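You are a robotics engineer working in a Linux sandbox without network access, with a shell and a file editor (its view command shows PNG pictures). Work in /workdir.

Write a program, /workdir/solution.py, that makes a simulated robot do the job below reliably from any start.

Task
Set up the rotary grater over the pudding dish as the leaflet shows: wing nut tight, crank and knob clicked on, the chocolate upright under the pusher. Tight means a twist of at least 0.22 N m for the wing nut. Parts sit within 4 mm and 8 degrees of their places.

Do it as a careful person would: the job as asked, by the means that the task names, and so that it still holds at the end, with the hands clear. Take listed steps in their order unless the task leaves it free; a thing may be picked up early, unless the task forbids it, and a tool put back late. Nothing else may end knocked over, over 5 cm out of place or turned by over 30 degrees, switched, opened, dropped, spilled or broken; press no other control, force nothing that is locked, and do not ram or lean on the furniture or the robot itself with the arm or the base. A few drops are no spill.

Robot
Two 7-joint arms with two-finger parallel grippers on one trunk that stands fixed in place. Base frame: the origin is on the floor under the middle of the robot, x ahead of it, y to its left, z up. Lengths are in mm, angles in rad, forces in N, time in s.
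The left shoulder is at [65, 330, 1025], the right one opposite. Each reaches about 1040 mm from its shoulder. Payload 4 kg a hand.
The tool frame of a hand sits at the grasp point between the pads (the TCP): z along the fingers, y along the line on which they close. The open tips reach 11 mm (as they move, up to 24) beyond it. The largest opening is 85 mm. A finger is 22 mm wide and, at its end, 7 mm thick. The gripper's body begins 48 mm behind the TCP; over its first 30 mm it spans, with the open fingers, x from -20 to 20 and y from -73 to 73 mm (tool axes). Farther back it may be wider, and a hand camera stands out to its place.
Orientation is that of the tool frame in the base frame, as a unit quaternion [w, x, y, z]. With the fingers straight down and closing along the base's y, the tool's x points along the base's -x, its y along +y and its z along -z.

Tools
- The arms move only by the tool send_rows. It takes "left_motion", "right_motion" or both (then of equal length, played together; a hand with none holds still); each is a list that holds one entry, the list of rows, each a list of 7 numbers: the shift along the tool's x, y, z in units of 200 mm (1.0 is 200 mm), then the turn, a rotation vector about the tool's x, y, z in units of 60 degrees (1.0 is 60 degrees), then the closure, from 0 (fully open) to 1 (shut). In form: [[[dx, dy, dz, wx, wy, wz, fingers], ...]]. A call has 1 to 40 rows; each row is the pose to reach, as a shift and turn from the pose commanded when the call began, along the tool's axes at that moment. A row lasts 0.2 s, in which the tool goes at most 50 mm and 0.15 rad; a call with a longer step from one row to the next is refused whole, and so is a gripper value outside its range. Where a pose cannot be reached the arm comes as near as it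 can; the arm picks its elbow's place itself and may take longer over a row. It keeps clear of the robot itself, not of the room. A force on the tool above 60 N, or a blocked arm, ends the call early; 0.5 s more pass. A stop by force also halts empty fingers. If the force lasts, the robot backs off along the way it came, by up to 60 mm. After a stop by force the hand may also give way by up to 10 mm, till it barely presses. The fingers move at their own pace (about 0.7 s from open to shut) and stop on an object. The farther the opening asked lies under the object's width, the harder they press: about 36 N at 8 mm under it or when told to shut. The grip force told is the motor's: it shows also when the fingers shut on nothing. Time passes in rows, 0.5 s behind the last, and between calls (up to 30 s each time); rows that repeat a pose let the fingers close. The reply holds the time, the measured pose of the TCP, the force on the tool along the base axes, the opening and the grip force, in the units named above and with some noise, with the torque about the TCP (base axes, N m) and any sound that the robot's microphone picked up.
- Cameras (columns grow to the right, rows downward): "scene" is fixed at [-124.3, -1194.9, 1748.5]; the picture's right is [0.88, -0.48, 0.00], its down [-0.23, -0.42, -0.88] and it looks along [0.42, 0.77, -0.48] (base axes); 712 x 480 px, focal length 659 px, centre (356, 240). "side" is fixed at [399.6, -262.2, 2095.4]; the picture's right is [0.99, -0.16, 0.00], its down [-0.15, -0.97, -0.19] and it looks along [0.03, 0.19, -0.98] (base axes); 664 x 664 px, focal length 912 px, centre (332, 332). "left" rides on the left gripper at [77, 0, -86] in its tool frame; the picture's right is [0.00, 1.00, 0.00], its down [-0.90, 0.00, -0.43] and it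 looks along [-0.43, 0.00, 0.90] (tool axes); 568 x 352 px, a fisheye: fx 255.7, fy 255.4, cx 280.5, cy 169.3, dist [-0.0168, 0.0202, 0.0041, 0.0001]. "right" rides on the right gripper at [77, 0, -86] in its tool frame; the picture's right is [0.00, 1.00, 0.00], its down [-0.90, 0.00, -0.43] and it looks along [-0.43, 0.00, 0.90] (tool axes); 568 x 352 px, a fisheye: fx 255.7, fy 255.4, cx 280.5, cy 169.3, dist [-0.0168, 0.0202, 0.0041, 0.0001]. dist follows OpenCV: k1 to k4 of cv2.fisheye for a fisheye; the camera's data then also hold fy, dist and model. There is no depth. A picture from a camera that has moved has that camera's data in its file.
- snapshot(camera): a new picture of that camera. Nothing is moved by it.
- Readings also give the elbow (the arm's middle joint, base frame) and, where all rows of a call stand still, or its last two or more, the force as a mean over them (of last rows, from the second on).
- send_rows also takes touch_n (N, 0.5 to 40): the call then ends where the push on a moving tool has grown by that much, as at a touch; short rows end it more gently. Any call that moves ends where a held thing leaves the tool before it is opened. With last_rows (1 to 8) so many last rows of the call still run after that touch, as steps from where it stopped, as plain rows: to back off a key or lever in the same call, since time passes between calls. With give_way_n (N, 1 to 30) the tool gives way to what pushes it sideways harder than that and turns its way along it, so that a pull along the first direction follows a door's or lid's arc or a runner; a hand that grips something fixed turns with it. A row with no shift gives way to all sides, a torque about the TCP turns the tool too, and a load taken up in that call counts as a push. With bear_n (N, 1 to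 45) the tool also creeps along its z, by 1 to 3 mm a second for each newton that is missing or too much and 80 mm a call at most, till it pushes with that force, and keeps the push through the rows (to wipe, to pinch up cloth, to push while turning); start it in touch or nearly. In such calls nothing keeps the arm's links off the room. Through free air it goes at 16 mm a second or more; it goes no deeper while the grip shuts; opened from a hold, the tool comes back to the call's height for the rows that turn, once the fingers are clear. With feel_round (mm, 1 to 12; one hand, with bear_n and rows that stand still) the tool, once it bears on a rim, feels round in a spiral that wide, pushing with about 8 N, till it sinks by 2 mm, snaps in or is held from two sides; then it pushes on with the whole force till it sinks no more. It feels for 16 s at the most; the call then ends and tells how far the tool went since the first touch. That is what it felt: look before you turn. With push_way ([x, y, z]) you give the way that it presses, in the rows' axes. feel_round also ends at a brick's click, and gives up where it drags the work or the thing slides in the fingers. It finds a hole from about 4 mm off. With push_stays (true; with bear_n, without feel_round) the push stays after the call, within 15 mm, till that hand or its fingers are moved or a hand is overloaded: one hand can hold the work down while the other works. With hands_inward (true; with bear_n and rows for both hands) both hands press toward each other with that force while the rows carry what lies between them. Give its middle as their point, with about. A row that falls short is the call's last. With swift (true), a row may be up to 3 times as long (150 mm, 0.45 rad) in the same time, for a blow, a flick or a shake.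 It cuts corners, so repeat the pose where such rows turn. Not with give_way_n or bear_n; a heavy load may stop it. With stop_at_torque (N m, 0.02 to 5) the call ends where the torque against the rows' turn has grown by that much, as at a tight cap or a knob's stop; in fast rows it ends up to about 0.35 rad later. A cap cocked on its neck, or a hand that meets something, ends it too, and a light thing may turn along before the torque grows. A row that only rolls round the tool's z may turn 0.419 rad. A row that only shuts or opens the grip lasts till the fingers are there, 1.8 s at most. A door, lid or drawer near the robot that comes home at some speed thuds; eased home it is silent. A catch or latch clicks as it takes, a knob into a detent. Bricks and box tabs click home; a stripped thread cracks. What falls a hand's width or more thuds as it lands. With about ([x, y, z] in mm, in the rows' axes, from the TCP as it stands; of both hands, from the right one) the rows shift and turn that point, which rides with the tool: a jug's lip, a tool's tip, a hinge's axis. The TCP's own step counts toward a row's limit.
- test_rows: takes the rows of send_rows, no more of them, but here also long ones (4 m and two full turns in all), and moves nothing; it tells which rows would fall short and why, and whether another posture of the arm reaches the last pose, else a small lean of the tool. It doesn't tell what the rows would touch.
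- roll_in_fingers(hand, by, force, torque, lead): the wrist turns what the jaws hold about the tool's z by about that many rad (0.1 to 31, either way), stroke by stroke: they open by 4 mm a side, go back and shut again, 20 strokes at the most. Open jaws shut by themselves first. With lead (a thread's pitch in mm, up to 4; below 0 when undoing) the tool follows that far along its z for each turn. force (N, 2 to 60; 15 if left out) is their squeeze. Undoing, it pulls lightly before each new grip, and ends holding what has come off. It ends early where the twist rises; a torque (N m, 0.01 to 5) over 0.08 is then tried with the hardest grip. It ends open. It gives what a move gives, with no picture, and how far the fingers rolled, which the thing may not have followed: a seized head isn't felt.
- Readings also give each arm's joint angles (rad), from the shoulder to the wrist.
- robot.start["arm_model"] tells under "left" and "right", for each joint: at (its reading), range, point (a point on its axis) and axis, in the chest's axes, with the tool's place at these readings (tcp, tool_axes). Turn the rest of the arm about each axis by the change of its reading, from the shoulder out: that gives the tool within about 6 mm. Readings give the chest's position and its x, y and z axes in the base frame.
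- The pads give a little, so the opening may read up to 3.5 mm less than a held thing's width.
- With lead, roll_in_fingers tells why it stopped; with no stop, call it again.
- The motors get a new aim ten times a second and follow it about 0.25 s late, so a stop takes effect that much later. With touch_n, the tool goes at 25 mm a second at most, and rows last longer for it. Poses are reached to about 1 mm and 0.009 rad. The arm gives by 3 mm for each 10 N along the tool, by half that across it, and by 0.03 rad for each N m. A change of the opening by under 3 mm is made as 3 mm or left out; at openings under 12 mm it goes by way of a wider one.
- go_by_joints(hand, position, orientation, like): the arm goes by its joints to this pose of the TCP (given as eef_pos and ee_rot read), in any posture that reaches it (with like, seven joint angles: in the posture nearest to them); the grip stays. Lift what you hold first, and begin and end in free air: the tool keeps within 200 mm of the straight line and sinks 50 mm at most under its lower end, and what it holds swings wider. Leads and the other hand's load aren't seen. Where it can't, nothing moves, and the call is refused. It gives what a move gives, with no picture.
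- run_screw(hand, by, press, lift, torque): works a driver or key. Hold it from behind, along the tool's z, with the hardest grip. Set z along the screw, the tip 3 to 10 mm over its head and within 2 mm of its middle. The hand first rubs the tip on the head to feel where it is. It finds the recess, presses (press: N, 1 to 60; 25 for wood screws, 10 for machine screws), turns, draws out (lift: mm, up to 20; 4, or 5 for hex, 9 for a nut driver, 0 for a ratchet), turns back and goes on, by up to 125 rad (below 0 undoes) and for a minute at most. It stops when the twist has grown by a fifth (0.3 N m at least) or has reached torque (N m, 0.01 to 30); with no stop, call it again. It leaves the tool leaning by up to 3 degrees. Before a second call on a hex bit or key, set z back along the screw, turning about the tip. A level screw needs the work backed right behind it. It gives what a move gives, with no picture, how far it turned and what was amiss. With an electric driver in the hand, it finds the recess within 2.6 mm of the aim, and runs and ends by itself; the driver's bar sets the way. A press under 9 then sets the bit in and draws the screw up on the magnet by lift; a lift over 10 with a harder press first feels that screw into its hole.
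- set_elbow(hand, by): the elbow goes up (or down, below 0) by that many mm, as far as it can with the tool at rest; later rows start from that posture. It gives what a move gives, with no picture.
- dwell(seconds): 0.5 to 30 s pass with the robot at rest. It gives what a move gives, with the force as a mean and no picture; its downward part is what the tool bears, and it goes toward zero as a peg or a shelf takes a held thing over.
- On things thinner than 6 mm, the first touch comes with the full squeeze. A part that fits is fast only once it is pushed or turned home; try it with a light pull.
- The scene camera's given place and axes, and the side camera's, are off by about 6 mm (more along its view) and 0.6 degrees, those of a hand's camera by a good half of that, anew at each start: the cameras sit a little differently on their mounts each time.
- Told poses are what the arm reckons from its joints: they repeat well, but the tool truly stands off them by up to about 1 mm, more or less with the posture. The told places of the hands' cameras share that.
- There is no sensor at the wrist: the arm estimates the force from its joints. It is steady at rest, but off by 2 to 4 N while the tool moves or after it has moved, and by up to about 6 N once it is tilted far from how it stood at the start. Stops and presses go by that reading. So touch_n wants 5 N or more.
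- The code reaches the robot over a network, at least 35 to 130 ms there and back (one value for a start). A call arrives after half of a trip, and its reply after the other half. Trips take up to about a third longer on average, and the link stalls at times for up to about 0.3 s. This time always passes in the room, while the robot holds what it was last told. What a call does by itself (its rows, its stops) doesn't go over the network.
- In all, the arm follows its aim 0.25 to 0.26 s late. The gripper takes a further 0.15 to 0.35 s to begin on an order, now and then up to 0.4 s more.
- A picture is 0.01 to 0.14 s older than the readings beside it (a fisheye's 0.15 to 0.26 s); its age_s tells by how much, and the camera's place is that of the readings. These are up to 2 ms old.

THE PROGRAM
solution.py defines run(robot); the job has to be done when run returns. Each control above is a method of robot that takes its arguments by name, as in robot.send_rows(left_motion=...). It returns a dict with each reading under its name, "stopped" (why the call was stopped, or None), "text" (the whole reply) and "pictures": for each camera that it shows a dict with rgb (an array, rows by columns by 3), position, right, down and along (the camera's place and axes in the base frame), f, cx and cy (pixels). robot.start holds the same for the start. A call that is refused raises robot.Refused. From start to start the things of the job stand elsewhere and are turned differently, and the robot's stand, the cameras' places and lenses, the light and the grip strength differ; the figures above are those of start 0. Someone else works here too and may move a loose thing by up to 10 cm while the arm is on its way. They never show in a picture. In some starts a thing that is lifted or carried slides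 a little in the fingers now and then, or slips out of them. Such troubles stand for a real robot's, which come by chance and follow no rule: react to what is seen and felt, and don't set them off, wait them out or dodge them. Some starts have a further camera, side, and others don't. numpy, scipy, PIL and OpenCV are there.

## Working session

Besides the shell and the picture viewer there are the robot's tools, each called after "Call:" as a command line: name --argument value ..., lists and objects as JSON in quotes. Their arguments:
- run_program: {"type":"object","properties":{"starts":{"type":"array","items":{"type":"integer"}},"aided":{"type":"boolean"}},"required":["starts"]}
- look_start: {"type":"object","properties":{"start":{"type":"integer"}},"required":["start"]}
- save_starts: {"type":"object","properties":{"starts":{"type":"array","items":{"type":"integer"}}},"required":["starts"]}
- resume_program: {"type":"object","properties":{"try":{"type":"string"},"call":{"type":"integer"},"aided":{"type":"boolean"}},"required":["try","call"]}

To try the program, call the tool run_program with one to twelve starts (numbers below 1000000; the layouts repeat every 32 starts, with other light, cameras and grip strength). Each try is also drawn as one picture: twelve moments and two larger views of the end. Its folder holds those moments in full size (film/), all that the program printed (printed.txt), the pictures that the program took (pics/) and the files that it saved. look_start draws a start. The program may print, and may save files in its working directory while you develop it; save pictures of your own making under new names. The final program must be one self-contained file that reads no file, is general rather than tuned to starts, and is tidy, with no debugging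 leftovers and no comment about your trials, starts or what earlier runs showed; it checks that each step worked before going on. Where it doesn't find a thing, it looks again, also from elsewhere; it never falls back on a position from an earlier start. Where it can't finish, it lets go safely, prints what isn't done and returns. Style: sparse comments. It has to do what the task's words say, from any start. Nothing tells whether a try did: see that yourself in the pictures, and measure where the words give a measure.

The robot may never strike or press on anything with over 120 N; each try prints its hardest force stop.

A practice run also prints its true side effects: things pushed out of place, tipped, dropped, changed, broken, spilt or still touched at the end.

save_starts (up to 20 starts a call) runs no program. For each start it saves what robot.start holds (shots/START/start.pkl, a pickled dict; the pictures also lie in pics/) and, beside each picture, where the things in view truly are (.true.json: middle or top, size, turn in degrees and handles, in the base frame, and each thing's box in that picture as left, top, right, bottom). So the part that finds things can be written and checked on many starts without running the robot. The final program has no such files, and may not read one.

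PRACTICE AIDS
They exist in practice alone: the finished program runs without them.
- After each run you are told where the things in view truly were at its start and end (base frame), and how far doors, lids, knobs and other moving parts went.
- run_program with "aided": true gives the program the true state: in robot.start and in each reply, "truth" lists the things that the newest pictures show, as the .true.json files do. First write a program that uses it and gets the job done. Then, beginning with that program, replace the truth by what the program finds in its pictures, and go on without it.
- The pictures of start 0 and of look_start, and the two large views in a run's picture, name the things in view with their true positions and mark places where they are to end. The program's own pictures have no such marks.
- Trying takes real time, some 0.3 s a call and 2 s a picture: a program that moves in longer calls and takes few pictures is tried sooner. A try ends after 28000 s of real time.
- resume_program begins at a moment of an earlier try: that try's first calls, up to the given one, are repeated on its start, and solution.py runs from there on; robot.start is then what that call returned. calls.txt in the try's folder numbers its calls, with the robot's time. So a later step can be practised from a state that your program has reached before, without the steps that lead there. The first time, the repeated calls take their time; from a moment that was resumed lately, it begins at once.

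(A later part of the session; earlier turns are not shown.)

```bash
cd /workdir && cat src/i_cell.py src/j_watch.py src/k_handle.py
```

```text
# ---------------------------------------------------------------- getting about

PARKED = {side: pose((150, 300 * s, 1150)) @ turn(EZ, 90 * s) @ DOWN for side, s in (("left", 1), ("right", -1))}


def aimed(spot, yaw, down, distance):
    """Tool pose whose camera looks at the spot along this heading, so many degrees below the level."""
    R = (turn(EZ, yaw + 180) @ DOWN @ turn(EY, 115.5 - down))[:3, :3]
    return pose(spot - R @ (vec(77, 0, -86) + distance * vec(-0.43, 0, 0.9)), R)


class Cell:
    """The robot, the furniture, and where the parts were last seen."""

    def __init__(self, robot):
        self.robot, self.reply = robot, robot.start
        self.right, self.left = self.arms = [Arm(self, side) for side in ("right", "left")]
        self.at, self.loose = {}, set(SEATS)
        self.corner = self.room = None
        self.snapped, self.busy, self.setbacks = False, None, Counter()

    def call(self, name, **given):
        self.reply = getattr(self.robot, name)(**given)
        self.snapped |= "snap" in self.reply["text"].partition("heard")[2]
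        for arm in self.arms:
            if arm.holds:
                self.at[arm.holds] = arm.T @ arm.held
        return self.reply

    @property
    def walls(self):
        return {name: planes for name, planes in self.room.items() if name != "counter"}

    def other(self, arm):
        return self.left if arm is self.right else self.right

    def over_counter(self, P, margin=0):
        P = P[..., :2] - self.corner
        return ((P > vec(-48, 0) + margin) & (P < vec(302, 525) - margin)).all(-1)

    def on_counter(self, x, y, z=0):
        return vec(*(self.corner + (x, y)), COUNTER + z)

    def obstacles(self):
        if not self.at:
            return np.array([self.on_counter(x, y, 130) for x in range(-40, 300, 15) for y in range(0, 525, 15)])
        return cloud({name: T for name, T in self.at.items() if name not in (self.right.holds, self.left.holds)})

    def space(self, arm, points=None, hand=None, alone=False):
        other = self.other(arm)
        balls = line_of_balls(other.chain.shoulder - 280 * EZ, other.chain.shoulder, 70, 6)
        if not alone:
            C, r = arm_balls(other.chain, other.q, hand_balls(other.opening))
            balls = np.r_[np.c_[C[0], r], balls]
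        if hand is None:
            hand = hand_balls(arm.opening, apply(arm.held, CLOUD[arm.holds]) if arm.holds else None)
        return Space(arm.chain, hand, self.room, balls, self.obstacles() if points is None else points)

    def travel(self, arm, T, posture=None):
        """Round all obstacles to the tool pose T."""
        space = self.space(arm)
        if posture is None:
            Q, cost = space.postures(T, 14)
            if not len(Q):
                raise Trouble(f"the {arm.side} arm can't reach its goal")
            posture = Q[(cost + 2 * np.linalg.norm(Q - arm.q, axis=1)).argmin()]
        space.room = self.room | {"counter": self.room["counter"] - vec(0, 0, 0, 40) * self.room["counter"][:, 2:3]}
        path = space.route(arm.q, posture)
        if path is None:
            raise Trouble(f"the {arm.side} arm finds no free way")
        stops = [q for a, b in zip(path, path[1:]) for q in np.linspace(a, b, int(np.abs(b - a)[:6].max() / 0.8) + 2)[1:]]
        for q in stops[:-1]:
            arm.hop(q)
        arm.hop(posture, T)

    def parked(self, arm):
        return gap(arm.T, PARKED[arm.side])[0] < 10

    def park(self, arm):
        if not self.parked(arm):
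            self.travel(arm, PARKED[arm.side])

    def withdraw(self, arm):
        """Out from among the things, by the straight ways that leave hand and arm most room."""
        points, space = self.obstacles(), self.space(arm)
        for _ in range(4):
            T = arm.T
            if space.hand_room(T) > 14 and T[2, 3] > COUNTER + 65 and space.link_room(T, arm.q) > 8:
                return

            def room(way):
                poses = [moved(T, d * way) for d in (4, 10, 20, 35)]
                close = sum(min(hand_clearance(A, round(arm.opening), points), 9) for A in poses)
                links = space.link_room(poses[-1], arm.q)
                return 2 * close + space.hand_room(poses[-1]) / 2 + 5 * way[2] + min(links, 25) / 2 + 6 * min(links - 10, 0)

            back, ahead = -T[:3, 2], unit(T[:3, 2] * vec(1, 1, 0))
            ways = [unit(way) for way in (back, EZ, back + EZ, back + T[:3, 0], back - T[:3, 0], EZ + ahead / 2, EZ - EY / 2)]
            arm.move(moved(T, 35 * max(ways, key=room)), step=10, touch_n=15)

    def viewpoint(self, arm, spot, yaw, down, distance):
        """(cost, tool pose, posture) from which the arm sees the spot about as asked, with nothing in between."""
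        space, options = self.space(arm), [(np.inf, None, None)]
        for turned, steeper, farther in product(range(-180, 180, 30), (0, -20, 20), (0, 50)):
            T = aimed(spot, yaw + turned, down + steeper, distance + farther)
            sight = spot + np.arange(45, 140, 10)[:, None] * unit((T @ EYE)[:3, 3] - spot)
            cost = abs(turned) / 8 + abs(steeper) / 4 + farther / 10
            cost += 30 * (distance < 200 and space.things.query(sight)[0].min() < 15)
            if cost < min(o[0] for o in options) and space.hand_room(T) > 15:
                Q, effort = space.postures(T)
                effort = cost + effort + np.linalg.norm(Q - arm.q, axis=1)
                options += [(c, T, q) for c, q in zip(effort, Q)]
        return min(options, key=lambda o: o[0])

    def look_at(self, arm, spot, yaw, down, distance):
        """A list with the picture, or an empty one if there is no place to take it from."""
        _, T, posture = self.viewpoint(arm, spot, yaw, down, distance)
        if T is None:
            return []
        self.travel(arm, T, posture)
        return [arm.look()]

    def survey(self, arm, stops):
        self.park(self.other(arm))
        arm.open_to(85)
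        return [view for x, y, yaw in stops for view in self.look_at(arm, self.on_counter(x, y), yaw, 85, 290)]

    def look_closely(self, spot, yaw=0, down=70):
        """As look_at, from near, with the arm that gets there more easily."""
        arm = min(self.arms, key=lambda a: self.viewpoint(a, spot, yaw, down, 170)[0] + 10 * self.parked(a))
        self.park(self.other(arm))
        arm.open_to(85)
        return self.look_at(arm, spot, yaw, down, 170)


# ---------------------------------------------------------------- keeping track of the things

SURVEY = ((60, 100, -60), (200, 110, -45), (200, 270, 0), (190, 420, 45), (50, 420, 90), (50, 270, 30))
LEFT_SURVEY = ((60, 400, 30), (170, 440, -45), (110, 250, 0))
LARGE, SMALL = ("base", "housing", "drum", "dish", "hopper", "crank", "pusher"), ("chocolate", "knob", "washer", "nut")
NEAR_ALIKE = {"knob": shift(z=35) @ DOWN, "hopper": turn(EZ, 90), "pusher": turn(EZ, 90)}
IN_FINGERS, SLIPPED = vec(0.7, 0.3, 0.7, 0.5, 1.5, 0.5), vec(1.5, 0.4, 1.5, 1, 3, 1)


class Watch(Cell):
    def __init__(self, robot):
        super().__init__(robot)
        self.missing, self.ruled_out = set(LARGE + SMALL), defaultdict(list)
        self.oriented = False

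    def assembly(self):
        return {name: T for name, T in self.at.items() if name not in self.loose and name != "rest"}

    def known(self):
        gone = self.missing | (set(self.assembly()) if "base" in self.missing else set())
        return {name: T for name, T in self.at.items() if name not in gone}

    def put(self, name, T):
        """Note a thing's new pose; what is mounted on the base goes with it."""
        if name == "base" and name in self.at:
            change = T @ inv(self.at[name])
            self.at.update({part: change @ A for part, A in self.assembly().items()})
        self.at[name] = T
        self.missing.discard(name)

    def calibrate(self, arm, views):
        for attempt in range(4):
            mount = camera_mount([view.pic for view in views]) if views else None
            if mount is not None:
                return self.remount(arm, views, mount)
            views += self.survey(arm, [(120, 400 - 90 * attempt, 40 * attempt)])
        raise Trouble(f"the {arm.side} camera doesn't show its fingers")

    def remount(self, arm, views, mount):
        arm.mount = mount
        for view in views:
            view.mount = mount

    def get_bearings(self):
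        """Find the counter, tune the hands' cameras and find the parts."""
        self.corner = find_hob([arm.view(self.reply) for arm in self.arms])
        if self.corner is None:
            self.corner = find_hob([View(self.robot.snapshot(camera="scene")["pictures"]["scene"], screen=np.zeros((0, 3, 3)))])
        if self.corner is None:
            raise Trouble("the counter isn't in sight")
        self.room, seen = kitchen(self.corner), {}
        for arm, stops in ((self.left, LEFT_SURVEY), (self.right, SURVEY)):
            seen[arm] = self.survey(arm, stops)
            self.calibrate(arm, seen[arm])
        views = seen[self.left] + seen[self.right]
        self.recognise(views, LARGE)
        for arm in (self.right, self.left, self.right) if self.at else ():
            self.remount(arm, seen[arm], camera_lean(seen[arm], self.at))
            for name, T in self.at.items():
                self.at[name] = refit(views, name, T, self.at).pose
        doubtful, self.oriented = self.recognise(views, LARGE) + self.recognise(views, SMALL), True
        self.confirm_finds(doubtful)

    def recognise(self, views, names, any_way=False):
        """Search the pictures for those of these things that are missing; gives the doubtful finds."""
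        names, doubtful = [name for name in names if name in self.missing], []
        if not names or not views:
            return doubtful
        masked = {name: T for name, T in self.known().items() if name != "base" or not any_way}
        scan = Scan(views, self.corner + (-60, -60), self.corner + (330, 540), masked)
        for name in names:
            ways = [(k, 0) for k in range(len(rests(name)) if any_way or name == "knob" else 1)]
            ways += [(k, PLATE) for k, _ in ways if any_way and name != "base"]
            match = search(scan, views, name, self.known(), ways, self.ruled_out[name])
            if match.share > 0.5:
                self.put(name, match.pose)
                doubtful += [name] * int(match.share < 0.62 or any_way)
                if name == "drum" and not any_way:
                    self.at["rest"] = shift(*apply(match.pose, (0, 0, 51))[:2], COUNTER) @ turn(EZ, heading(match.pose[:3, 2]))
        return doubtful

    def confirm_finds(self, names):
        for name in names:
            views = self.look_closely(centre(name, self.at[name]))
            if views and not self.locate(views[0], name):
                self.ruled_out[name].append(self.at[name])

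    def find_missing(self):
        """Look for the missing things round where they were, then all over the counter."""
        spots = [centre(name, self.at[name])[:2] - self.corner for name in self.missing & set(self.at)]
        near = [(*np.clip(p + (0, 45 * np.sign(yaw)), 0, (260, 480)), yaw) for p in spots for yaw in (-70, 0, 70)]
        arm = self.left if near and self.parked(self.right) else self.right
        rounds = [(arm, near), (self.other(arm), near), (self.right, SURVEY), (self.left, [(x, y, -yaw) for x, y, yaw in SURVEY])]
        views = []
        for arm, stops in rounds:
            if self.missing and stops:
                views = self.survey(arm, stops) + views[:6]
                for any_way in (False, True, True):
                    self.confirm_finds(self.recognise(views, LARGE + SMALL, any_way))
        self.ruled_out.clear()

    def locate(self, view, name):
        """Take a loose part's pose anew from a close picture; false if it isn't there."""
        T = self.at[name]
        match = polish([view], name, refit([view], name, T, self.at, reaches=WIDE), self.at)
        if name in NEAR_ALIKE and (name != "knob" or abs(T[2, 2]) < 0.5):
            rival = moved(resting(name, match.pose @ NEAR_ALIKE[name]), PLATE * EZ * (centre(name, T)[2] > COUNTER + PLATE + 9))
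            match = max(match, polish([view], name, refit([view], name, rival, self.at), self.at), key=share)
        if match.share < 0.5 or not right_colour([view], name, match.pose, self.at):
            self.missing.add(name)
            return False
        self.put(name, match.pose)
        return True

    def locate_assembly(self, view, focus):
        """Take the pose of the base and all on it anew, going most by what is near the focus."""
        base = self.at["base"]
        parts = {name: inv(base) @ T for name, T in self.assembly().items()}
        firm = scene({name: T for name, T in parts.items() if name not in ("crank", "knob", "chocolate", "pusher")})
        hiding = [[view.screen] + [apply(T, MESH[name].tris) for name, T in self.at.items() if name not in parts or name == "crank"]]
        level = shift(*base[:2, 3], COUNTER) @ turn(EZ, heading(base[:3, 0]))
        match = fit([view], firm, level, vec(4, 4, 0.15, 0.03, 0.03, 1.5), pose(focus), hiding, WIDE, 60)
        if match.share > 0.4:
            self.put("base", match.pose)
        elif match.share < 0.22 and match.length > 25:
            self.missing.add("base")
            raise Trouble("the base isn't where it was")

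    def locate_in_hand(self, view, arm):
        """Take the held part's pose in the fingers anew; it may have slid down or turned between the pads."""
        name, T = arm.holds, arm.T
        mesh, hiding = MESH[name], screens([view], name, T @ arm.held, self.at)
        pads = T @ shift(z=tip_reach(arm.opening) - 8)
        match = fit([view], mesh, T @ arm.held, IN_FINGERS, pads, hiding, FINE)
        if match.share < 0.68:
            down = unit(-T[2, :3] * vec(1, 0, 1) + 0.01 * EZ)
            slides = [d * down for d in (0, 4, 8, 12, 17)] + [-4 * down, 4 * np.cross(EY, down), -4 * np.cross(EY, down)]
            best = 0.1
            for slide, turned, twisted in product(slides, (0, -8, 8, -18, 18), (0, -8, 8) if name == "knob" else (0,)):
                start = pads @ nudge(np.r_[slide, twisted, turned, 0]) @ inv(pads) @ T @ arm.held
                slipped = fit([view], mesh, start, SLIPPED, pads, hiding, WIDE[2:])
                far, swung = gap(inv(pads) @ slipped.pose @ inv(T @ arm.held) @ pads, np.eye(4))
                gain = slipped.share - match.share - min(0.015 * far + 0.01 * swung, 0.2)
                if gain > best and slipped.share > 0.5:
                    best, found = gain, slipped
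            if best > 0.1:
                # depth shows only in the part's size, so a small change of it counts for nothing
                sight = unit(centre(name, self.at[name]) - view.T[:3, 3])
                deeper, doubt = (centre(name, found.pose) - centre(name, self.at[name])) @ sight, 45 / RADIUS[name]
                match = found._replace(pose=moved(found.pose, -np.clip(deeper, -doubt, doubt) * sight))
        if match.share > 0.4:
            arm.held, self.at[name] = inv(T) @ match.pose, match.pose
        return match.share

    def locate_crank(self, view):
        """Take the crank's swing anew, from where its bare pin stands out from what lies behind it."""
        plumb, eye = self.at["housing"] @ SEATS["crank"].pose, view.T[:3, 3]
        hiding = np.concatenate(screens([view], "crank", self.at["crank"], self.at)[0] + [lathe((12.4, 0), (12.4, 19)).at(plumb).tris])

        def contrast(T):
            axis = apply(T, [(PIN, 0, z) for z in range(9, 29)])
            P = axis[:, None] + np.arange(-6.25, 6.3, 0.5)[:, None] * unit(np.cross(T[:3, 2], axis[0] - eye))
            uv = view.project(P)
            seen = view.shows(uv).all(1) & ~hidden(P[:, 0], hiding, eye) & ~hidden(P[:, -1], hiding, eye)
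            colour = (view.sample(view.channels, uv) * vec(0.3, 1, 1))[seen].sum(0) / (seen.sum() + 2)
            left, right = (np.linalg.norm(side.mean(0) - colour[5:-5].mean(0)) for side in (colour[:5], colour[-5:]))
            return np.sqrt(left * right)

        self.at["crank"] = max((plumb @ turn(EZ, swung) for swung in np.arange(-30, 30.1, 0.25)), key=contrast)
        return contrast(self.at["crank"])

    def locate_wings(self, view):
        """Take the wing nut's turn anew, if the picture clearly shows another."""
        T, play = self.at["nut"], vec(0.4, 0.4, 1, 0.5, 0.5, 6)
        matches = [refit([view], "nut", T @ turn(EZ, turned), self.at, play) for turned in range(0, 180, 12)]
        if max(matches, key=share).share > max(matches[0].share + 0.15, 0.5):
            self.at["nut"] = max(matches, key=share).pose

    def watch(self, view):
        """Notice if a thing in the picture has been moved."""
        for name in self.loose - self.missing - {arm.holds for arm in self.arms} | {"base"}:
            T = self.at[name]
            if np.linalg.norm(centre(name, T) - view.T[:3, 3]) < 330:
                match = refit([view], name, T, self.at, reaches=WIDE)
                if match.length > 1.5 * RADIUS[name] + 10 and match.share < 0.2:
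                    self.missing.add(name)


# ---------------------------------------------------------------- taking, carrying and setting down

HOVER = 55


class Handler(Watch):
    def holder(self, name):
        return next((arm for arm in self.arms if arm.holds == name), None)

    def take(self, plan):
        arm, name = plan.arm, plan.name
        self.park(self.other(arm))
        arm.open_to(plan.width + PLAY)
        self.travel(arm, plan.poses[0], plan.postures[1])
        arm.go(moved(plan.pick, HOVER * EZ))
        view, before = arm.look(), self.at[name]
        self.locate(view, name)
        self.watch(view)
        if self.missing:
            raise Trouble(f"the {' and the '.join(sorted(self.missing))} can't be seen where expected")
        alike = spins(360) if len(SPINS[name]) > 4 else SPINS[name]
        pick = min((self.at[name] @ S @ inv(before) @ plan.pick for S in alike), key=lambda T: gap(T, plan.pick)[1])
        far, turned = gap(pick, plan.pick)
        if far > 7 or turned > 12:
            raise Trouble(f"the {name} lies otherwise than thought")
        self.missing.add(name)
        arm.go(moved(pick, 35 * EZ), touch_n=12)
        arm.go(pick, step=4, touch_n=10)
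        arm.open_to(0)
        if not -4.5 < arm.opening - plan.width < 3:
            raise Trouble(f"the fingers have missed the {name}")
        self.missing.discard(name)
        arm.holds, arm.held, arm.width = name, inv(arm.T) @ pick @ plan.held, arm.opening
        arm.go(moved(arm.T, 25 * EZ), step=8)

    def fetch(self, plan):
        """Bring the part before its goal."""
        arm = self.busy = plan.arm
        if not arm.holds:
            self.take(plan)
        self.park(self.other(arm))
        for T, q in zip(plan.poses, plan.postures[1:]):
            arm.hop(q, T)

    def let_go(self, arm):
        arm.holds, width = None, arm.opening
        for wider in (3.5, PLAY - 2):
            arm.open_to(min(85, width + wider))
        self.withdraw(arm)

    def lower(self, arm):
        """Straight down until the held part stands, and leave it there."""
        name = arm.holds
        height = apply(self.at[name], CLOUD[name])[:, 2].min() - COUNTER
        if not arm.slide(-max(height - 8, 0) * EZ, step=5, touch_n=8)["stopped"]:
            arm.slide(-(min(height, 8) + 4) * EZ, step=1.5, touch_n=6)
        self.let_go(arm)

    def set_down(self, plan):
        arm, name = plan.arm, plan.name
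        self.fetch(plan)
        self.locate_in_hand(arm.look(), arm)
        T = moved(plan.goal.pose @ inv(arm.held), plan.goal.out)
        if any(Planner(self, name, self.at).places(arm.held, plan.width, [plan.goal])):
            arm.go(T, step=8, touch_n=12)
        self.lower(arm)
        self.at[name] = resting(name, self.at[name])
        self.locate(arm.look(), name)

    def free_spots(self, name, keep_clear):
        """Places on the counter, well apart, where the part can stand; the roomiest and handiest first."""
        P = plane(np.arange(0, 260, 15), np.arange(30, 480, 15), 0).reshape(-1, 3) + self.on_counter(0, 0)
        taken = np.r_[cloud({k: T for k, T in self.at.items() if k != name}), np.reshape(keep_clear, (-1, 3))]
        room = cKDTree(taken[:, :2]).query(P[:, :2])[0] - RADIUS[name]
        far = np.max([np.linalg.norm((P - arm.chain.shoulder)[:, :2], axis=1) for arm in self.arms], 0)
        worth = np.minimum(room, 40) - 0.03 * np.linalg.norm(P - centre(name, self.at[name]), axis=1) - 0.15 * np.maximum(far - 600, 0)
        spots = []
        for k in np.argsort(-worth):
            if room[k] > 6 and all(np.linalg.norm(P[k] - spot) > 70 for spot in spots):
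                spots.append(P[k])
        return spots[:5]

    def lay_anew(self, name, suits, keep_clear=()):
        """A plan that lays the part elsewhere so that it suits what comes next; `suits` gives the cost of that."""
        planner, seat, options = Planner(self, name, self.at, self.holder(name)), seat_of(name, self.at, self.loose), []
        for k, rest in list(enumerate(rests(name)))[name == "drum":1 if name == "dish" else None]:
            unusual = 0 if k == 0 and name != "knob" else 60 + centre(name, rest)[2]
            for rank, spot in enumerate(self.free_spots(name, keep_clear)):
                for S in spins(8)[:max(1, 8 // len(SPINS[name])) if abs(rest[2, 2]) > 0.99 else 8]:
                    T = pose(spot) @ S @ rest
                    options.append((unusual + 22 * rank + apart(name, T, seat)[1] / 2, T))
        best, weighed = None, 0
        for _, T in sorted(options, key=lambda option: option[0])[:80]:
            plan = planner.best([Goal(T @ A, 25 * EZ, 0) for A in ALIKE[name]], effort=20)
            if plan and (best is None or plan.cost + 10 < best.cost):
                plan, weighed = plan._replace(cost=plan.cost + suits(self.at | {name: T})), weighed + 1
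                if plan.cost < (best.cost if best else np.inf):
                    best = plan
            if best and best.cost < 50 + 4 * weighed:
                break
        return best
```

```bash
cd /workdir && cat src/l_next.py src/m_job.py
```

```text
# ---------------------------------------------------------------- deciding what to move next

EASY = 40


class Strategy(Handler):
    def __init__(self, robot):
        super().__init__(robot)
        self.detours, self.shut, self.laid = Counter(), {}, set()

    def foreseen(self, name, at):
        """The things as they will stand when it is this part's turn."""
        return at | {part: seat_of(part, at, self.loose) for part in earlier(name) if part in self.loose}

    def seat_plan(self, name, at=None):
        """The plan that mounts the part now or, with the things `at` other poses, when its turn has come."""
        things = self.at if at is None else self.foreseen(name, at)
        planner = Planner(self, name, things, self.holder(name) if at is None else None, earlier(name))
        backed = (lambda plan: self.backing_pose(plan, things) is not None) if name in CLICKED else None
        return planner.best(seat_goals(name, things, self.loose), backed, 120 if at is None else 40)

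    def seat_cost(self, name, at):
        plan = self.seat_plan(name, at)
        return plan.cost if plan else np.inf

    def backing_pose(self, plan, at):
        """Tool pose and posture in which the other hand backs the drum while the plan's hand pushes."""
        arm, other = plan.arm, self.other(plan.arm)
        points = cloud({k: T for k, T in at.items() if k not in (plan.name, "drum")})
        space = self.space(other, points, hand_balls(36), alone=True)
        C, r = arm_balls(arm.chain, np.array(plan.postures[-2:]), hand_balls(plan.width))
        space.balls = np.r_[space.balls, np.c_[C[0], r], np.c_[C[1], r]]
        best = np.inf, None
        for cost, T in sorted(backing(at["drum"]), key=lambda option: option[0]):
            before = moved(T, 10 * at["drum"][:3, 2])
            if cost < best[0] and min(hand_clearance(A, 36, points) for A in [T] + upward(before)) > 6:
                Q, effort = space.thread([space.postures(A, 14) for A in (moved(before, 60 * EZ), T)], other.q)
                if cost + effort < best[0]:
                    best = cost + effort, (T, Q[0])
        return best[1]

    def aside(self, name, keep_clear=()):
        """A plan that lays the part out of the way, if possible so that it is easy to mount from there."""
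        return self.lay_anew(name, lambda at: min(self.seat_cost(name, at), 70), keep_clear)

    def shut_in(self, name):
        """Will the parts mounted before it leave hardly a way to take this one?"""
        def ways(at):
            planner = Planner(self, name, at)
            grips = (T for cost, _, T, _ in planner.grips() if cost < 30)
            return len(list(islice((T for T in grips if any(len(planner.stage(arm, T)[0]) for arm in self.arms)), 12)))

        if name not in self.shut or apart(name, self.shut[name][0], self.at[name])[0] > 5:
            then = ways({k: T for k, T in self.foreseen(name, self.at).items() if k not in later(name)})
            self.shut[name] = self.at[name], then < 5 and ways({k: self.at[k] for k in (name, "base")}) > 2 * then + 1
        return self.shut[name][1]

    def make_way(self, name):
        """A plan that moves a loose thing which hinders the mounting of this part."""
        others = {k: self.at[k] for k in self.loose - {name}}
        ideal = self.seat_plan(name, {k: T for k, T in self.at.items() if k not in others})
        blockers = in_the_way(ideal, others) if ideal and ideal.cost < EASY else []
        return next(filter(None, (self.aside(k, swept(ideal)) for k in blockers)), None)

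    def clear_round(self, name):
        """A plan that moves the nearest loose thing away from this part or its seat."""
        spots = np.array([centre(name, self.at[name]), centre(name, seat_of(name, self.at, self.loose))])
        far = {k: np.linalg.norm((spots - centre(k, self.at[k]))[:, :2], axis=1).min() - RADIUS[k] for k in self.loose - {name}}
        clear = np.concatenate([disc(spot, RADIUS[name] + 60) for spot in spots])
        return next(filter(None, (self.aside(k, clear) for k in sorted(far, key=far.get) if far[k] < RADIUS[name] + 55)), None)

    def next_move(self, name):
        """A plan, and whether it mounts the part or only makes way for that or for a later part."""
        holding = self.holder(name)
        for part in [] if holding else later(name):
            plan = self.detours[part] < 2 and self.shut_in(part) and self.aside(part, disc(self.at["base"][:3, 3], 125))
            if plan:
                self.detours[part] += 1
                return plan, False
        direct = self.seat_plan(name)
        if direct and (self.detours[name] > 2 or direct.cost < EASY * (2 if holding or name in self.laid else 1)):
            return direct, True
        self.detours[name] += 1
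        if self.detours[name] > 8:
            raise Lost(f"there is no way to bring the {name} to its place")
        plan = (not holding and self.make_way(name)) or self.lay_anew(name, lambda at: self.seat_cost(name, at))
        if direct and (not plan or plan.name == name and plan.cost > direct.cost + 5):
            return direct, True
        plan = plan or (self.aside(name) if holding else self.clear_round(name) or self.aside(name))
        if not plan:
            raise Lost(f"there is no way to take the {name}")
        self.laid.add(plan.name)
        return plan, False

    def set_aside(self, name, keep_clear=()):
        plan = self.aside(name, keep_clear)
        if plan is None:
            raise Lost(f"there is no place to put the {name} aside")
        self.set_down(plan)


# ---------------------------------------------------------------- the job

SWING = 58
TIGHT = 0.36


class Job(Strategy):
    def __init__(self, robot):
        super().__init__(robot)
        self.tight, self.screwed, self.unseen = False, 0, set()

    def aim(self, plan, own_turn):
        """Look at the held part and its seat; gives the seat, with the part's own turn in it."""
        arm, name = plan.arm, plan.name
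        view = arm.look()
        self.locate_in_hand(view, arm)
        self.locate_assembly(view, plan.goal.pose[:3, 3] + 0.4 * plan.goal.out)
        if name == "knob":
            self.locate_crank(view)
        self.watch(view)
        seat = seat_of(name, self.at, self.loose) @ own_turn
        if name == "knob":
            seat[:3, :3] = (self.at["housing"] @ SEATS["crank"].pose @ own_turn)[:3, :3]
        far, turned = gap(seat @ inv(arm.held), plan.goal.pose @ inv(plan.held))
        if (far > 8 or turned > 10) and not any(Planner(self, name, self.at).places(arm.held, plan.width, [plan.goal._replace(pose=seat)])):
            raise Trouble(f"the {name} has shifted in the fingers")
        return seat

    def insert(self, arm, seat, aside):
        """Slide the held part along its axis into its seat, or else back out. It is aimed `aside` mm farther from
        the camera, the way in which a picture tells least."""
        name, way, lead, slack = arm.holds, -seat[:3, 2], SEATS[arm.holds].lead, SEATS[arm.holds].slack
        sight = seat[:3, 3] - lead * way - (arm.T @ EYE)[:3, 3]
        T = moved(seat @ inv(arm.held), aside * unit(sight - (sight @ way) * way))

        def short():
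            if arm.opening < arm.width - 5:
                raise Trouble(f"the {name} has slipped out of the fingers")
            return (T[:3, 3] - arm.T[:3, 3]) @ way

        arm.go(moved(T, (4 - lead) * way), step=5, rest=2, touch_n=10)
        arm.move(moved(T, (0 if name == "chocolate" else 4) * way), step=1.5, touch_n=7)
        if short() > slack - 0.5 and name != "knob":
            arm.slide(-2 * way)
            arm.follow([arm.T] * 3, bear_n=8, feel_round=4, push_way=(way @ arm.T[:3, :3]).tolist())
        if short() < slack:
            return True
        arm.go(moved(arm.T, (short() - lead) * way), step=5)
        return False

    def back_drum(self, plan):
        other, found = self.other(plan.arm), self.backing_pose(plan, self.at)
        if found is None:
            raise Trouble("the other hand can't get behind the drum")
        (T, posture), out = found, self.at["drum"][:3, 2]
        other.open_to(36)
        self.travel(other, moved(T, 10 * out + 60 * EZ), posture)
        other.go(moved(T, 10 * out), step=8, touch_n=12)
        other.move(moved(T, -4 * out), step=1, touch_n=5)
        other.slide(0.8 * out)

    def click_on(self, arm, way):
        """Press with both hands toward each other until the part snaps on; if no snap is heard, try it with a pull."""
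        name, ways = arm.holds, {arm: way, self.other(arm): -way}
        idle = {hand: hand.force for hand in ways}

        def push(hand):
            return (idle[hand] - hand.force) @ ways[hand]

        def press(steps):
            self.call("send_rows", **{hand.side + "_motion": hand.rows([moved(hand.T, d * ways[hand])] * 3) for hand, d in steps.items()})

        for force in np.arange(7, 48 if name == "crank" else 32, 4):
            if not self.snapped:
                press({hand: np.clip(0.4 * (force - push(hand)), -2, 4) for hand in ways})
        for _ in range(4):
            if max(map(push, ways)) > 3:
                press({hand: -0.35 * max(push(hand) + 1, 0) for hand in ways})
        if self.snapped:
            return True
        T = arm.T
        arm.move(moved(T, -SEATS[name].lead * way), step=1, touch_n=6)
        if arm.opening < arm.width - 5:
            raise Trouble(f"the {name} has slipped out of the fingers")
        return gap(T, arm.T)[0] < 6

    def seat(self, plan):
        arm, name, other = plan.arm, plan.name, self.other(plan.arm)
        own_turn = inv(seat_of(name, self.at, self.loose)) @ plan.goal.pose
        self.fetch(plan)
        if name in CLICKED:
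            self.back_drum(plan)
        for aside in (0, 1.5, -1.5, 0):
            seat, self.snapped = self.aim(plan, own_turn), False
            done = self.insert(arm, seat, aside) and (name not in CLICKED or self.click_on(arm, -seat[:3, 2]))
            if done:
                break
        if name in CLICKED:
            other.move(moved(other.T, 10 * self.at["drum"][:3, 2]), step=5)
            self.withdraw(other)
        if not done:
            self.set_aside(name)
            raise Trouble(f"the {name} doesn't go in")
        if name == "knob":
            self.at["crank"] = self.at["housing"] @ SEATS["crank"].pose
            plumb = self.at["crank"] @ SEATS["knob"].pose
            arm.slide(plumb[:3, 3] - seat[:3, 3], step=2, touch_n=10)
            seat = plumb
        self.loose.discard(name)
        arm.holds, self.at[name] = None, moved(seat, -27.3 * EZ) if name == "chocolate" else seat
        self.let_go(arm)
        self.confirm(name, [arm.look()])

    def sits(self, name, views):
        """Do the pictures show the part in its seat?"""
        T, play = self.at[name], vec(1.5, 1.5, 1.5, 3, 3, 3)
        if name == "chocolate":  # in the dark chute it shows no edges
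            return right_colour(views, name, T, self.at) and self.sits("hopper", views)
        match = polish(views, name, refit(views, name, T, self.at, play, WIDE[1:]), self.at, play)
        return match.share > 0.4 and apart(name, match.pose, T)[0] < 5

    def confirm(self, name, views):
        """Make sure that the part is in its seat; it counts as loose again if it shows elsewhere."""
        T = self.at[name]
        if self.sits(name, views) or any(self.sits(name, self.look_closely(centre(name, T), *way)) for way in ((0, 80), (60, 50), (-60, 50))):
            return
        self.loose.add(name)
        self.missing.add(name)
        self.find_missing()
        if name not in self.missing:
            raise Trouble(f"the {name} isn't in its place")
        self.loose.discard(name)
        self.put(name, T)
        self.unseen.add(name)

    def nut_postures(self):
        """The arm and lean that turn the wing nut most easily, and the posture to begin in."""
        base, points, best = self.at["base"], cloud({k: T for k, T in self.at.items() if k not in ("nut", "washer", "base")}), (np.inf,)
        for arm, tilt in product(self.arms, (45, 50, 40)):
            poses = [wrench(base, 0, tilt) @ shift(z=-45)] + [wrench(base, swing, tilt) for swing in (0, 30, SWING, 30, 0, -30, -SWING)]
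            space = self.space(arm, points, hand_balls(46), alone=True)
            Q, cost = space.thread([space.postures(T, 14) for T in poses], arm.q)
            free = min(hand_clearance(T, 46, points) for T in poses)
            if free > 3 and Q:
                best = min(best, (cost + 20 / free + abs(tilt - 45) / 2 + 12 * self.setbacks["dish", arm], arm, tilt, Q[0]), key=lambda option: option[0])
        if len(best) == 1:
            raise Lost("there is no room to turn the wing nut")
        return best[1:]

    def tighten(self):
        """Turn the wing nut stroke by stroke, taking it now by its hub, now by its wing tips."""
        arm, tilt, posture = self.nut_postures()
        self.busy = arm
        self.park(self.other(arm))
        arm.open_to(46)
        self.travel(arm, wrench(self.at["base"], 0, tilt) @ shift(z=-45), posture)
        view = arm.look()
        self.locate_assembly(view, self.at["nut"][:3, 3])
        self.locate_wings(view)
        base, stud = self.at["base"], self.at["base"] @ STUD

        def swing():
            return heading((inv(base) @ arm.T)[:3, 2]) - 90

        def swings(to, step):
            return np.r_[np.linspace(swing(), to, int(abs(to - swing()) / step) + 2)[1:], to, to]

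        def twist():
            return (arm.moment + np.cross(arm.T[:3, 3] - stud[:3, 3], arm.force))[2]

        wings, limit = heading((inv(base) @ self.at["nut"])[:3, 0]) - 90, 0.4
        arm.go(wrench(base, 0, tilt), step=5, touch_n=12)
        for _ in range(45):
            wings, nearly = (wings + SWING - 18) % 180 - SWING + 18, self.screwed > 5.2 * 360
            start = min(wings, SWING)
            arm.check(arm.follow([wrench(base, s, tilt) for s in swings(start, 8)]))
            arm.open_to(0, wrench(base, start, tilt))
            if arm.opening < 12:
                self.loose.add("nut")
                self.missing.add("nut")
                raise Trouble("the wing nut isn't on its stud")
            stroke = [stud @ turn(EZ, s - swing()) @ inv(stud) @ arm.T for s in swings(-SWING, 4 if nearly else 8)]
            stopped = arm.follow(stroke, stop_at_torque=limit if nearly else 0.7)["stopped"]
            loaded, lag = twist(), 11 if arm.opening < 20 else np.clip(wings - start + 4, 60, 85)
            arm.open_to(46)
            self.screwed += np.clip(wings - swing() - lag, 0, 130)
            wings = swing() + lag
            self.at["nut"] = stud @ shift(z=max(20.6 - self.screwed / 360, 14.5)) @ turn(EZ, wings + 90)
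            self.tight = loaded - twist() > TIGHT and self.screwed > 4 * 360
            if self.tight:
                break
            limit = min(limit + 0.1, 0.7) if stopped else limit
        arm.follow([wrench(base, s, tilt) for s in swings(np.clip(swing(), -40, 40), 8)])
        arm.go(arm.T @ shift(z=-25), step=8)
        self.withdraw(arm)
        if not self.tight:
            raise Trouble("the wing nut doesn't get tight")

    def turn_base(self):
        """Slide the base round by its post until its stud is on the robot's side; first clear the room for that."""
        base, others = self.at["base"], {k: T for k, T in self.at.items() if k != "base"}
        points, offsets = cloud(others), plane(np.arange(-24, 25, 4), np.arange(-24, 25, 4), 0).reshape(-1, 3)
        spots = base[:3, 3] + offsets
        room = np.minimum(cKDTree(points * (1, 1, 0)).query(spots * (1, 1, 0))[0], room_gap(self.walls, spots))
        best = (np.minimum(room, 118) - 0.15 * np.linalg.norm(offsets, axis=1)).argmax()
        if room[best] < 110:
            name = min(self.loose, key=lambda k: np.linalg.norm((apply(others[k], CLOUD[k]) - spots[best])[:, :2], axis=1).min())
            return self.set_aside(name, disc(spots[best], 120))

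        def way(base, by):
            return [pose(spots[best]) @ turn(EZ, a) @ pose(R=base[:3, :3]) for a in np.linspace(0, by, int(abs(by) / 6) + 2)]

        options, short_way = [(np.inf,)], wrap(-90 - heading(base[:3, 0]))
        for arm, S, tilt, by in product(self.arms, spins(4), (0, 20, -20), (short_way, short_way - 360 * np.sign(short_way))):
            grip = POST @ S @ pinch(across(0, 16), tilt, 22, 12)
            poses = [moved(base @ grip, 70 * EZ), base @ grip] + [T @ grip for T in way(base, by)[::-4][::-1]]
            if abs(by) < 200 and min(hand_clearance(T, 40, points) for T in poses) > 8:
                space = self.space(arm, points, hand_balls(40), alone=True)
                Q, cost = space.thread([space.postures(T, 14) for T in poses], arm.q)
                options.append((cost + abs(tilt) / 5 + 12 * self.setbacks["housing", arm], arm, grip, by, Q))
        if min(option[0] for option in options) == np.inf:
            raise Lost("the base can't be turned")
        _, arm, grip, by, Q = min(options, key=lambda option: option[0])
        self.busy = arm
        self.park(self.other(arm))
        arm.open_to(40)
        self.travel(arm, moved(base @ grip, 70 * EZ), Q[0])
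        view = arm.look()
        self.locate_assembly(view, (base @ POST)[:3, 3])
        self.watch(view)
        if self.missing:
            raise Trouble("something has been moved")
        base = self.at["base"]
        arm.go(base @ grip, step=5, touch_n=10)
        self.missing.add("base")
        arm.open_to(0)
        if abs(arm.opening - 22) > 4:
            raise Trouble("the fingers have missed the post")
        arm.go(moved(arm.T, 12 * EZ), step=3, rest=2)
        arm.check(arm.follow([moved(T @ grip, 4 * EZ) for T in way(base, by)[:1] * 3 + way(base, by) + way(base, by)[-1:]]))
        self.put("base", way(base, by)[-1])
        arm.move(moved(arm.T, -12 * EZ), step=3, rest=2)
        arm.open_to(40)
        arm.go(moved(arm.T, 70 * EZ), step=10)
        self.locate_assembly(arm.look(), (self.at["base"] @ POST)[:3, 3])

    def recover(self):
        """After a mishap: give up what has slipped out, and get the empty hands clear."""
        for arm in self.arms:
            if arm.holds and arm.opening < arm.width - 5:
                self.missing.add(arm.holds)
                arm.holds = None
            if not arm.holds:
                if arm.closure > 0.99:
                    arm.open_to(min(85, arm.opening + PLAY))
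                self.withdraw(arm)

    def find_again(self, name):
        """Find the missing things; the part in hand may have fallen right into its seat."""
        if name in self.missing and name in self.at and name not in CLICKED and "base" not in self.missing:
            before, self.at[name] = self.at[name], seat_of(name, self.at, self.loose)
            if apart(name, before, self.at[name])[0] < SEATS[name].lead + 15 and name != "chocolate":
                if self.sits(name, self.look_closely(centre(name, self.at[name]))):
                    self.loose.discard(name)
                    return self.missing.discard(name)
            self.at[name] = before
        self.find_missing()
        if self.missing:
            raise Lost(f"can't find the {' and the '.join(sorted(self.missing))}")

    def step(self):
        """Do the next thing; false when nothing is left."""
        name = next((name for name in SEATS if name in self.loose), None)
        held = next((arm.holds for arm in self.arms if arm.holds), None)
        if not self.oriented:
            self.get_bearings()
        elif held and (held != name or "base" in self.missing):
            self.set_aside(held)
        elif self.missing and not held:
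            self.find_again(name)
        elif name == "housing" and not held and abs(wrap(heading(self.at["base"][:3, 0]) + 90)) > 35:
            self.turn_base()
        elif "nut" not in self.loose and not self.tight:
            self.tighten()
        elif name:
            plan, mounts = self.next_move(name)
            self.seat(plan) if mounts else self.set_down(plan)
        else:
            return self.inspect()
        return True

    def inspect(self):
        """A last look at the whole; true if something has come loose."""
        views = self.look_closely(centre("hopper", self.at["hopper"]), 0, 65)
        for name in ("dish", "crank", "knob", "hopper", "pusher"):
            self.unseen.discard(name)
            self.confirm(name, views)
        return bool(self.loose)

    def do(self):
        troubles, troubled = Counter(), False
        while True:
            try:
                if troubled:
                    self.recover()
                troubled, self.busy = False, None
                if not self.step():
                    return
            except (Trouble, self.robot.Refused) as trouble:
                print("trying again:", trouble)
                name, troubled = next((name for name in SEATS if name in self.loose), None), True
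                troubles[name] += 1
                self.setbacks[name, self.busy] += troubles[name] > 1 or "arm" in str(trouble)
                if troubles[name] > 9:
                    raise Lost("too many things went wrong")

    def finish(self):
        """Put down what is still held, take the hands clear, and tell what isn't done."""
        for arm in self.arms if self.room else ():
            with suppress(Trouble, self.robot.Refused):
                if arm.holds:
                    self.lower(arm)
                self.recover()
                self.park(arm)
        undone = [f"the {name} isn't mounted" for name in SEATS if name in self.loose]
        undone += [f"the {name} can't be seen in its place" for name in sorted(self.unseen - self.loose)]
        undone += ["the wing nut isn't tight"] * (not self.tight)
        print("not done: " + "; ".join(undone) if undone else "the grater is set up")


def run(robot):
    job = Job(robot)
    try:
        job.do()
    except Lost as reason:
        print("giving up:", reason)
    finally:
        job.finish()
```

```bash
cd /workdir && cat src/f_room.py src/g_arm.py
```

```text
# ---------------------------------------------------------------- the room, and ways through it

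def region(*planes):
    """Convex solid: the points p with n.p <= n.q for each (n, q)."""
    return np.array([[*unit(vec(*n)), -unit(vec(*n)) @ vec(*q)] for n, q in planes])


def kitchen(corner):
    """The fixed furniture, laid out from the hob's front left corner."""
    def at(x, y, z=0):
        return corner[0] + x, corner[1] + y, COUNTER + z

    def block(x, y0, y1, z):
        return region(((-1, 0, 0), at(x, 0)), ((0, -1, 0), at(0, y0)), ((0, 1, 0), at(0, y1)), ((0, 0, 1), at(0, 0, z)))

    return {
        "counter": block(-95, -2000, 2000, 0),
        "fridge": block(-118, 537, 2000, 2000),
        "fridge handle": block(-185, 1060, 1140, 2000),
        "hob": block(0, -2000, -35, 58),
        "pot": block(0, -2000, -255, 165),
        "back wall": block(530, -2000, 2000, 2000),
        "leaflet": region(((-0.82, 0, 0.57), at(302, 0)), ((0, 0, 1), at(0, 0, 285)), ((0, -1, 0), at(0, 30))),
        "hood": region(((-0.79, 0, -0.61), at(422, 0, 440)), ((0, 1, 0), at(0, 70)), ((0, 0, -1), at(0, 0, 440))),
    }


def room_gap(room, P):
    """Distance of the points P from the furniture."""
    free = np.inf
    for planes in room.values():
        out = P @ planes[:, :3].T + planes[:, 3]
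        free = np.minimum(free, np.linalg.norm(np.maximum(out, 0), axis=-1) + np.minimum(out.max(-1), 0))
    return free


def line_of_balls(a, b, radius, n):
    return np.c_[np.linspace(a, b, n), np.full(n, radius)]


TRUNK = np.r_[line_of_balls(vec(-70, 0, 750), vec(-70, 0, 1450), 35, 17), [[-15, 0, 1540, 105]]]


def hand_balls(opening, load=None):
    """Balls (x, y, z, radius) in the tool frame that cover the hand, and the points it carries."""
    y, tip = opening / 2, tip_reach(opening)
    balls = [(0, 0, z, 43) for z in (-265, -225, -185, -150, -115)] + [(81, 0, -98, 25), (-42, 0, -102, 23)]
    for s in (-1, 1):
        balls += [(62, 26 * s, -151, 24), (0, s * (y + 3), tip - 9, 13), (0, s * (y + 3), tip - 28, 13),
                  (0, s * (y + 16), tip - 47, 19), (0, s * (44 + 0.13 * opening), -64 - 0.1 * opening, 25)]
    if load is not None:
        cells = np.unique(np.round(load / 14), axis=0) * 14
        balls += [(*c, 10) for c in cells]
    return np.array(balls, float)


def arm_balls(chain, Q, hand):
    """Centres (per posture) and radii of the balls that cover an arm."""
    elbow, wrist, T = chain.forward(Q)
    upper = [chain.shoulder + s * (elbow - chain.shoulder) for s in np.linspace(0.25, 1, 6)]
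    fore = [elbow + s * (wrist - elbow) for s in np.linspace(0.17, 1, 6)]
    tool = np.einsum("nij,kj->nki", T[:, :3, :3], hand[:, :3]) + T[:, None, :3, 3]
    return np.concatenate([np.stack(upper + fore, 1), tool], 1), np.r_[[52] * 5, 68, 58, 48, 46, 46, 50, 58, hand[:, 3]]


def ball_gap(C, balls):
    return (cdist(C.reshape(-1, 3), balls[:, :3]) - balls[:, 3]).min(1).reshape(C.shape[:2])


class Space:
    """What an arm must keep clear of: furniture, the robot (balls) and the things on the counter (points)."""

    def __init__(self, chain, hand, room, balls, points):
        self.chain, self.hand, self.room = chain, hand, room
        self.balls, self.things = np.r_[TRUNK, balls], cKDTree(points)
        self.column = line_of_balls(chain.shoulder - 280 * EZ, chain.shoulder, 70, 6)

    def room_round(self, Q, count=None):
        """Free room round each ball of each posture; of the first `count` balls alone if given."""
        C, r = arm_balls(self.chain, Q, self.hand)
        C, r = C[:, :count], r[:count]
        free = np.minimum(self.things.query(C, distance_upper_bound=110)[0], ball_gap(C, self.balls) - 15)
        free[:, 10:] = np.minimum(free[:, 10:], ball_gap(C[:, 10:], self.column))
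        return np.minimum(np.minimum(free, room_gap(self.room, C)) - r, 50)

    def clearance(self, Q):
        return self.room_round(Q).min(1)

    def hand_room(self, poses, spare=0):
        """Free room round the hand and its load at each of these poses; the furniture may come `spare` mm nearer."""
        C = self.hand[:, :3] @ np.swapaxes(poses[..., :3, :3], -1, -2) + poses[..., None, :3, 3]
        return (np.minimum(self.things.query(C, distance_upper_bound=55)[0], room_gap(self.room, C) + spare) - self.hand[:, 3]).min(-1)

    def postures(self, T, count=None):
        """The postures that reach T, and how awkward each is."""
        Q = self.chain.inverse(T, np.arange(-130, 131, 10))
        Q = Q[(self.chain.slack(Q) > 0.07) & (Q[:, 3] > 0.3)]
        if not len(Q):
            return Q, np.zeros(0)
        free = self.room_round(Q, count)
        ok = (free[:, :12].min(1) > 12) & (free.min(1) > 3)
        Q, links = Q[ok], free[ok, :12].min(1)
        tight = np.c_[self.chain.slack(Q) / 0.4, (Q[:, 3] - 0.2) / 0.45, np.abs(Q[:, 5]) / 0.4, links / 50]
        return Q, 15 * (np.maximum(1 - tight, 0) ** 2).sum(1)

    def link_room(self, T, now):
        """Free room round the arm's links when the tool has gone straight to T from the posture `now`."""
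        Q = self.chain.inverse(T, np.arange(-160, 161, 5))
        Q = Q[self.chain.slack(Q) > 0] if len(Q) else Q
        far = np.linalg.norm(Q - now, axis=1)
        return self.room_round(Q[far.argmin()][None], 12).min() if len(Q) and far.min() < 1 else -20

    def thread(self, stages, now):
        """The easiest unbroken run of postures through the stages (postures, awkwardness), and its cost."""
        total, links = stages[0][1] + 0.7 * np.linalg.norm(stages[0][0] - now, axis=1), []
        for (before, _), (Q, cost) in zip(stages, stages[1:]):
            if not len(before) or not len(Q):
                return None, np.inf
            far = cdist(before, Q)
            options = total[:, None] + np.where(far < 1.0, 3 * far ** 2, np.inf)
            links.append(options.argmin(0))
            total = options.min(0) + cost * 3 / len(stages)
        picks = [total.argmin()]
        for link in links[::-1]:
            picks.append(link[picks[-1]])
        return [Q[k] for (Q, _), k in zip(stages, picks[::-1])], total.min()

    def open_between(self, a, b, margin):
        Q = np.linspace(a, b, int((np.abs(b - a) * vec(1, 1, 0.8, 0.8, 0.5, 0.5, 0.3)).sum() / 0.04) + 2)
        return (self.clearance(Q) >= margin(Q)).all()

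    def route(self, a, b):
        """Postures from a to b with free straight ways between them, or None."""
        ends, rng = self.clearance(np.array([a, b])), np.random.default_rng(0)
        for wanted in (20, 8):
            def margin(Q):
                return np.minimum(wanted, (ends - 2.5 + 25 * cdist(Q, [a, b]) ** 2).min(1))

            path = [a, b] if self.open_between(a, b, margin) else self.explore(a, b, margin, rng)
            if path:
                return self.shorten(path, margin, rng)
        return None

    def explore(self, a, b, margin, rng):
        trees = [([a], [-1]), ([b], [-1])]

        def grow(tree, goal, most):
            nodes, parents = tree
            k = int(np.linalg.norm(np.array(nodes) - goal, axis=1).argmin())
            for _ in range(most):
                d = goal - nodes[k]
                last = np.linalg.norm(d) < 0.4
                q = goal if last else nodes[k] + 0.4 * unit(d)
                if not self.open_between(nodes[k], q, margin):
                    break
                nodes.append(q)
                parents.append(k)
                k = len(nodes) - 1
                if last:
                    return k, True
            return k, False

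        def branch(tree, k):
            return [] if k < 0 else branch(tree, tree[1][k]) + [tree[0][k]]

        for n in range(900):
            s = rng.random()
            goal = a + s * (b - a) + rng.normal(size=7) * (0.3 + min(n, 300) / 400)
            goal = np.clip(goal, self.chain.limits[:, 0] + 0.1, self.chain.limits[:, 1] - 0.1)
            i, _ = grow(trees[n % 2], goal, 2)
            j, met = grow(trees[1 - n % 2], trees[n % 2][0][i], 30)
            if met:
                i, j = (i, j) if n % 2 == 0 else (j, i)
                return branch(trees[0], i) + branch(trees[1], j)[::-1][1:]
        return None

    def shorten(self, path, margin, rng):
        for _ in range(60):
            if len(path) < 3:
                break
            i, j = np.sort(rng.choice(len(path) - 1, 2, replace=False))
            p, q = (path[k] + rng.random() * (path[k + 1] - path[k]) for k in (i, j))
            if self.open_between(p, q, margin):
                path = path[:i + 1] + [p, q] + path[j + 1:]
        short = [0]
        while short[-1] < len(path) - 1:
            i = short[-1]
            short.append(next(j for j in range(len(path) - 1, i, -1) if j == i + 1 or self.open_between(path[i], path[j], margin)))
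        return [path[k] for k in short]


# ---------------------------------------------------------------- the arms

class Trouble(Exception):
    """A step went wrong and can be tried again."""


class Lost(Exception):
    """The job can't be finished."""


def between(A, B, s):
    return pose(A[:3, 3] + s * (B[:3, 3] - A[:3, 3]), A[:3, :3] @ rot(s * rotvec(inv(A) @ B)))


class Arm:
    def __init__(self, cell, side):
        self.cell, self.side = cell, side
        self.chain = Chain(cell.reply["arm_model"][side], vec(*cell.reply["chest position"]))
        self.mount = np.eye(4)
        self.closure = float(np.clip(1 - self.opening / 85, 0, 1))
        self.holds = self.held = self.width = None

    def read(self, key):
        return np.array(self.cell.reply[f"{self.side}_{key}"], float)

    T = property(lambda self: read_pose(self.cell.reply, self.side))
    q = property(lambda self: self.read("joint angles"))
    force = property(lambda self: self.read("contact_force"))
    moment = property(lambda self: self.read("moment"))
    opening = property(lambda self: float(self.read("opening")))

    def rows(self, poses):
        steps = [inv(self.T) @ T for T in poses]
        return [[[*(D[:3, 3] / 200).tolist(), *(rotvec(D) / np.radians(60)).tolist(), self.closure] for D in steps]]

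    def follow(self, poses, **options):
        """Through these poses, a row each; more rows where a step is too long for one."""
        path = []
        for A, B in zip([self.T, *poses], poses):
            far, turned = gap(A, B)
            n = int(max(far / 45, turned / 8.2)) + 1
            path += [between(A, B, k / n) for k in range(1, n + 1)]
        reply = self.cell.call("send_rows", **{self.side + "_motion": self.rows(path[:40])}, **options)
        return reply if len(path) <= 40 or self.mishap(reply) else self.follow(path[40:], **options)

    def move(self, T, step=25, rest=1, **options):
        """Straight to T, `step` mm a row."""
        far, turned = gap(self.T, T)
        n = int(max(far / step, turned / 7)) + 1
        return self.follow([between(self.T, T, k / n) for k in range(1, n + 1)] + [T] * rest, **options)

    def slide(self, d, **options):
        return self.move(moved(self.T, d), **options)

    def go(self, T, **options):
        self.check(self.move(T, **options))

    def open_to(self, opening, T=None):
        self.closure = float(np.clip(1 - opening / 85, 0, 1))
        return self.follow([self.T if T is None else T] * 3)

    def hop(self, q, T=None, splits=2):
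        """Through free air to the posture q."""
        T = self.chain.forward(q)[2][0] if T is None else T
        try:
            reply = self.cell.call("go_by_joints", hand=self.side, position=T[:3, 3].tolist(), orientation=quaternion(T), like=q.tolist())
        except self.cell.robot.Refused:
            if splits:
                self.hop(self.q + 0.45 * (q - self.q), None, splits - 1)
                return self.hop(q, T, splits - 1)
            reply = self.move(T)
        self.check(reply)

    def mishap(self, reply):
        if self.holds and self.opening < self.width - 5:
            return f"the {self.holds} has slipped out of the fingers"
        if "out of reach" in reply["text"] or "leant on" in reply["text"]:
            return f"the {self.side} arm is hindered"
        return reply["stopped"]

    def check(self, reply):
        if self.mishap(reply):
            raise Trouble(self.mishap(reply))

    def view(self, reply):
        return View(reply["pictures"][self.side], self.mount, apply(self.T, hand_screen(self.opening)))

    def look(self):
        self.cell.call("dwell", seconds=0.5)
        return self.view(self.cell.robot.snapshot(camera=self.side))
```

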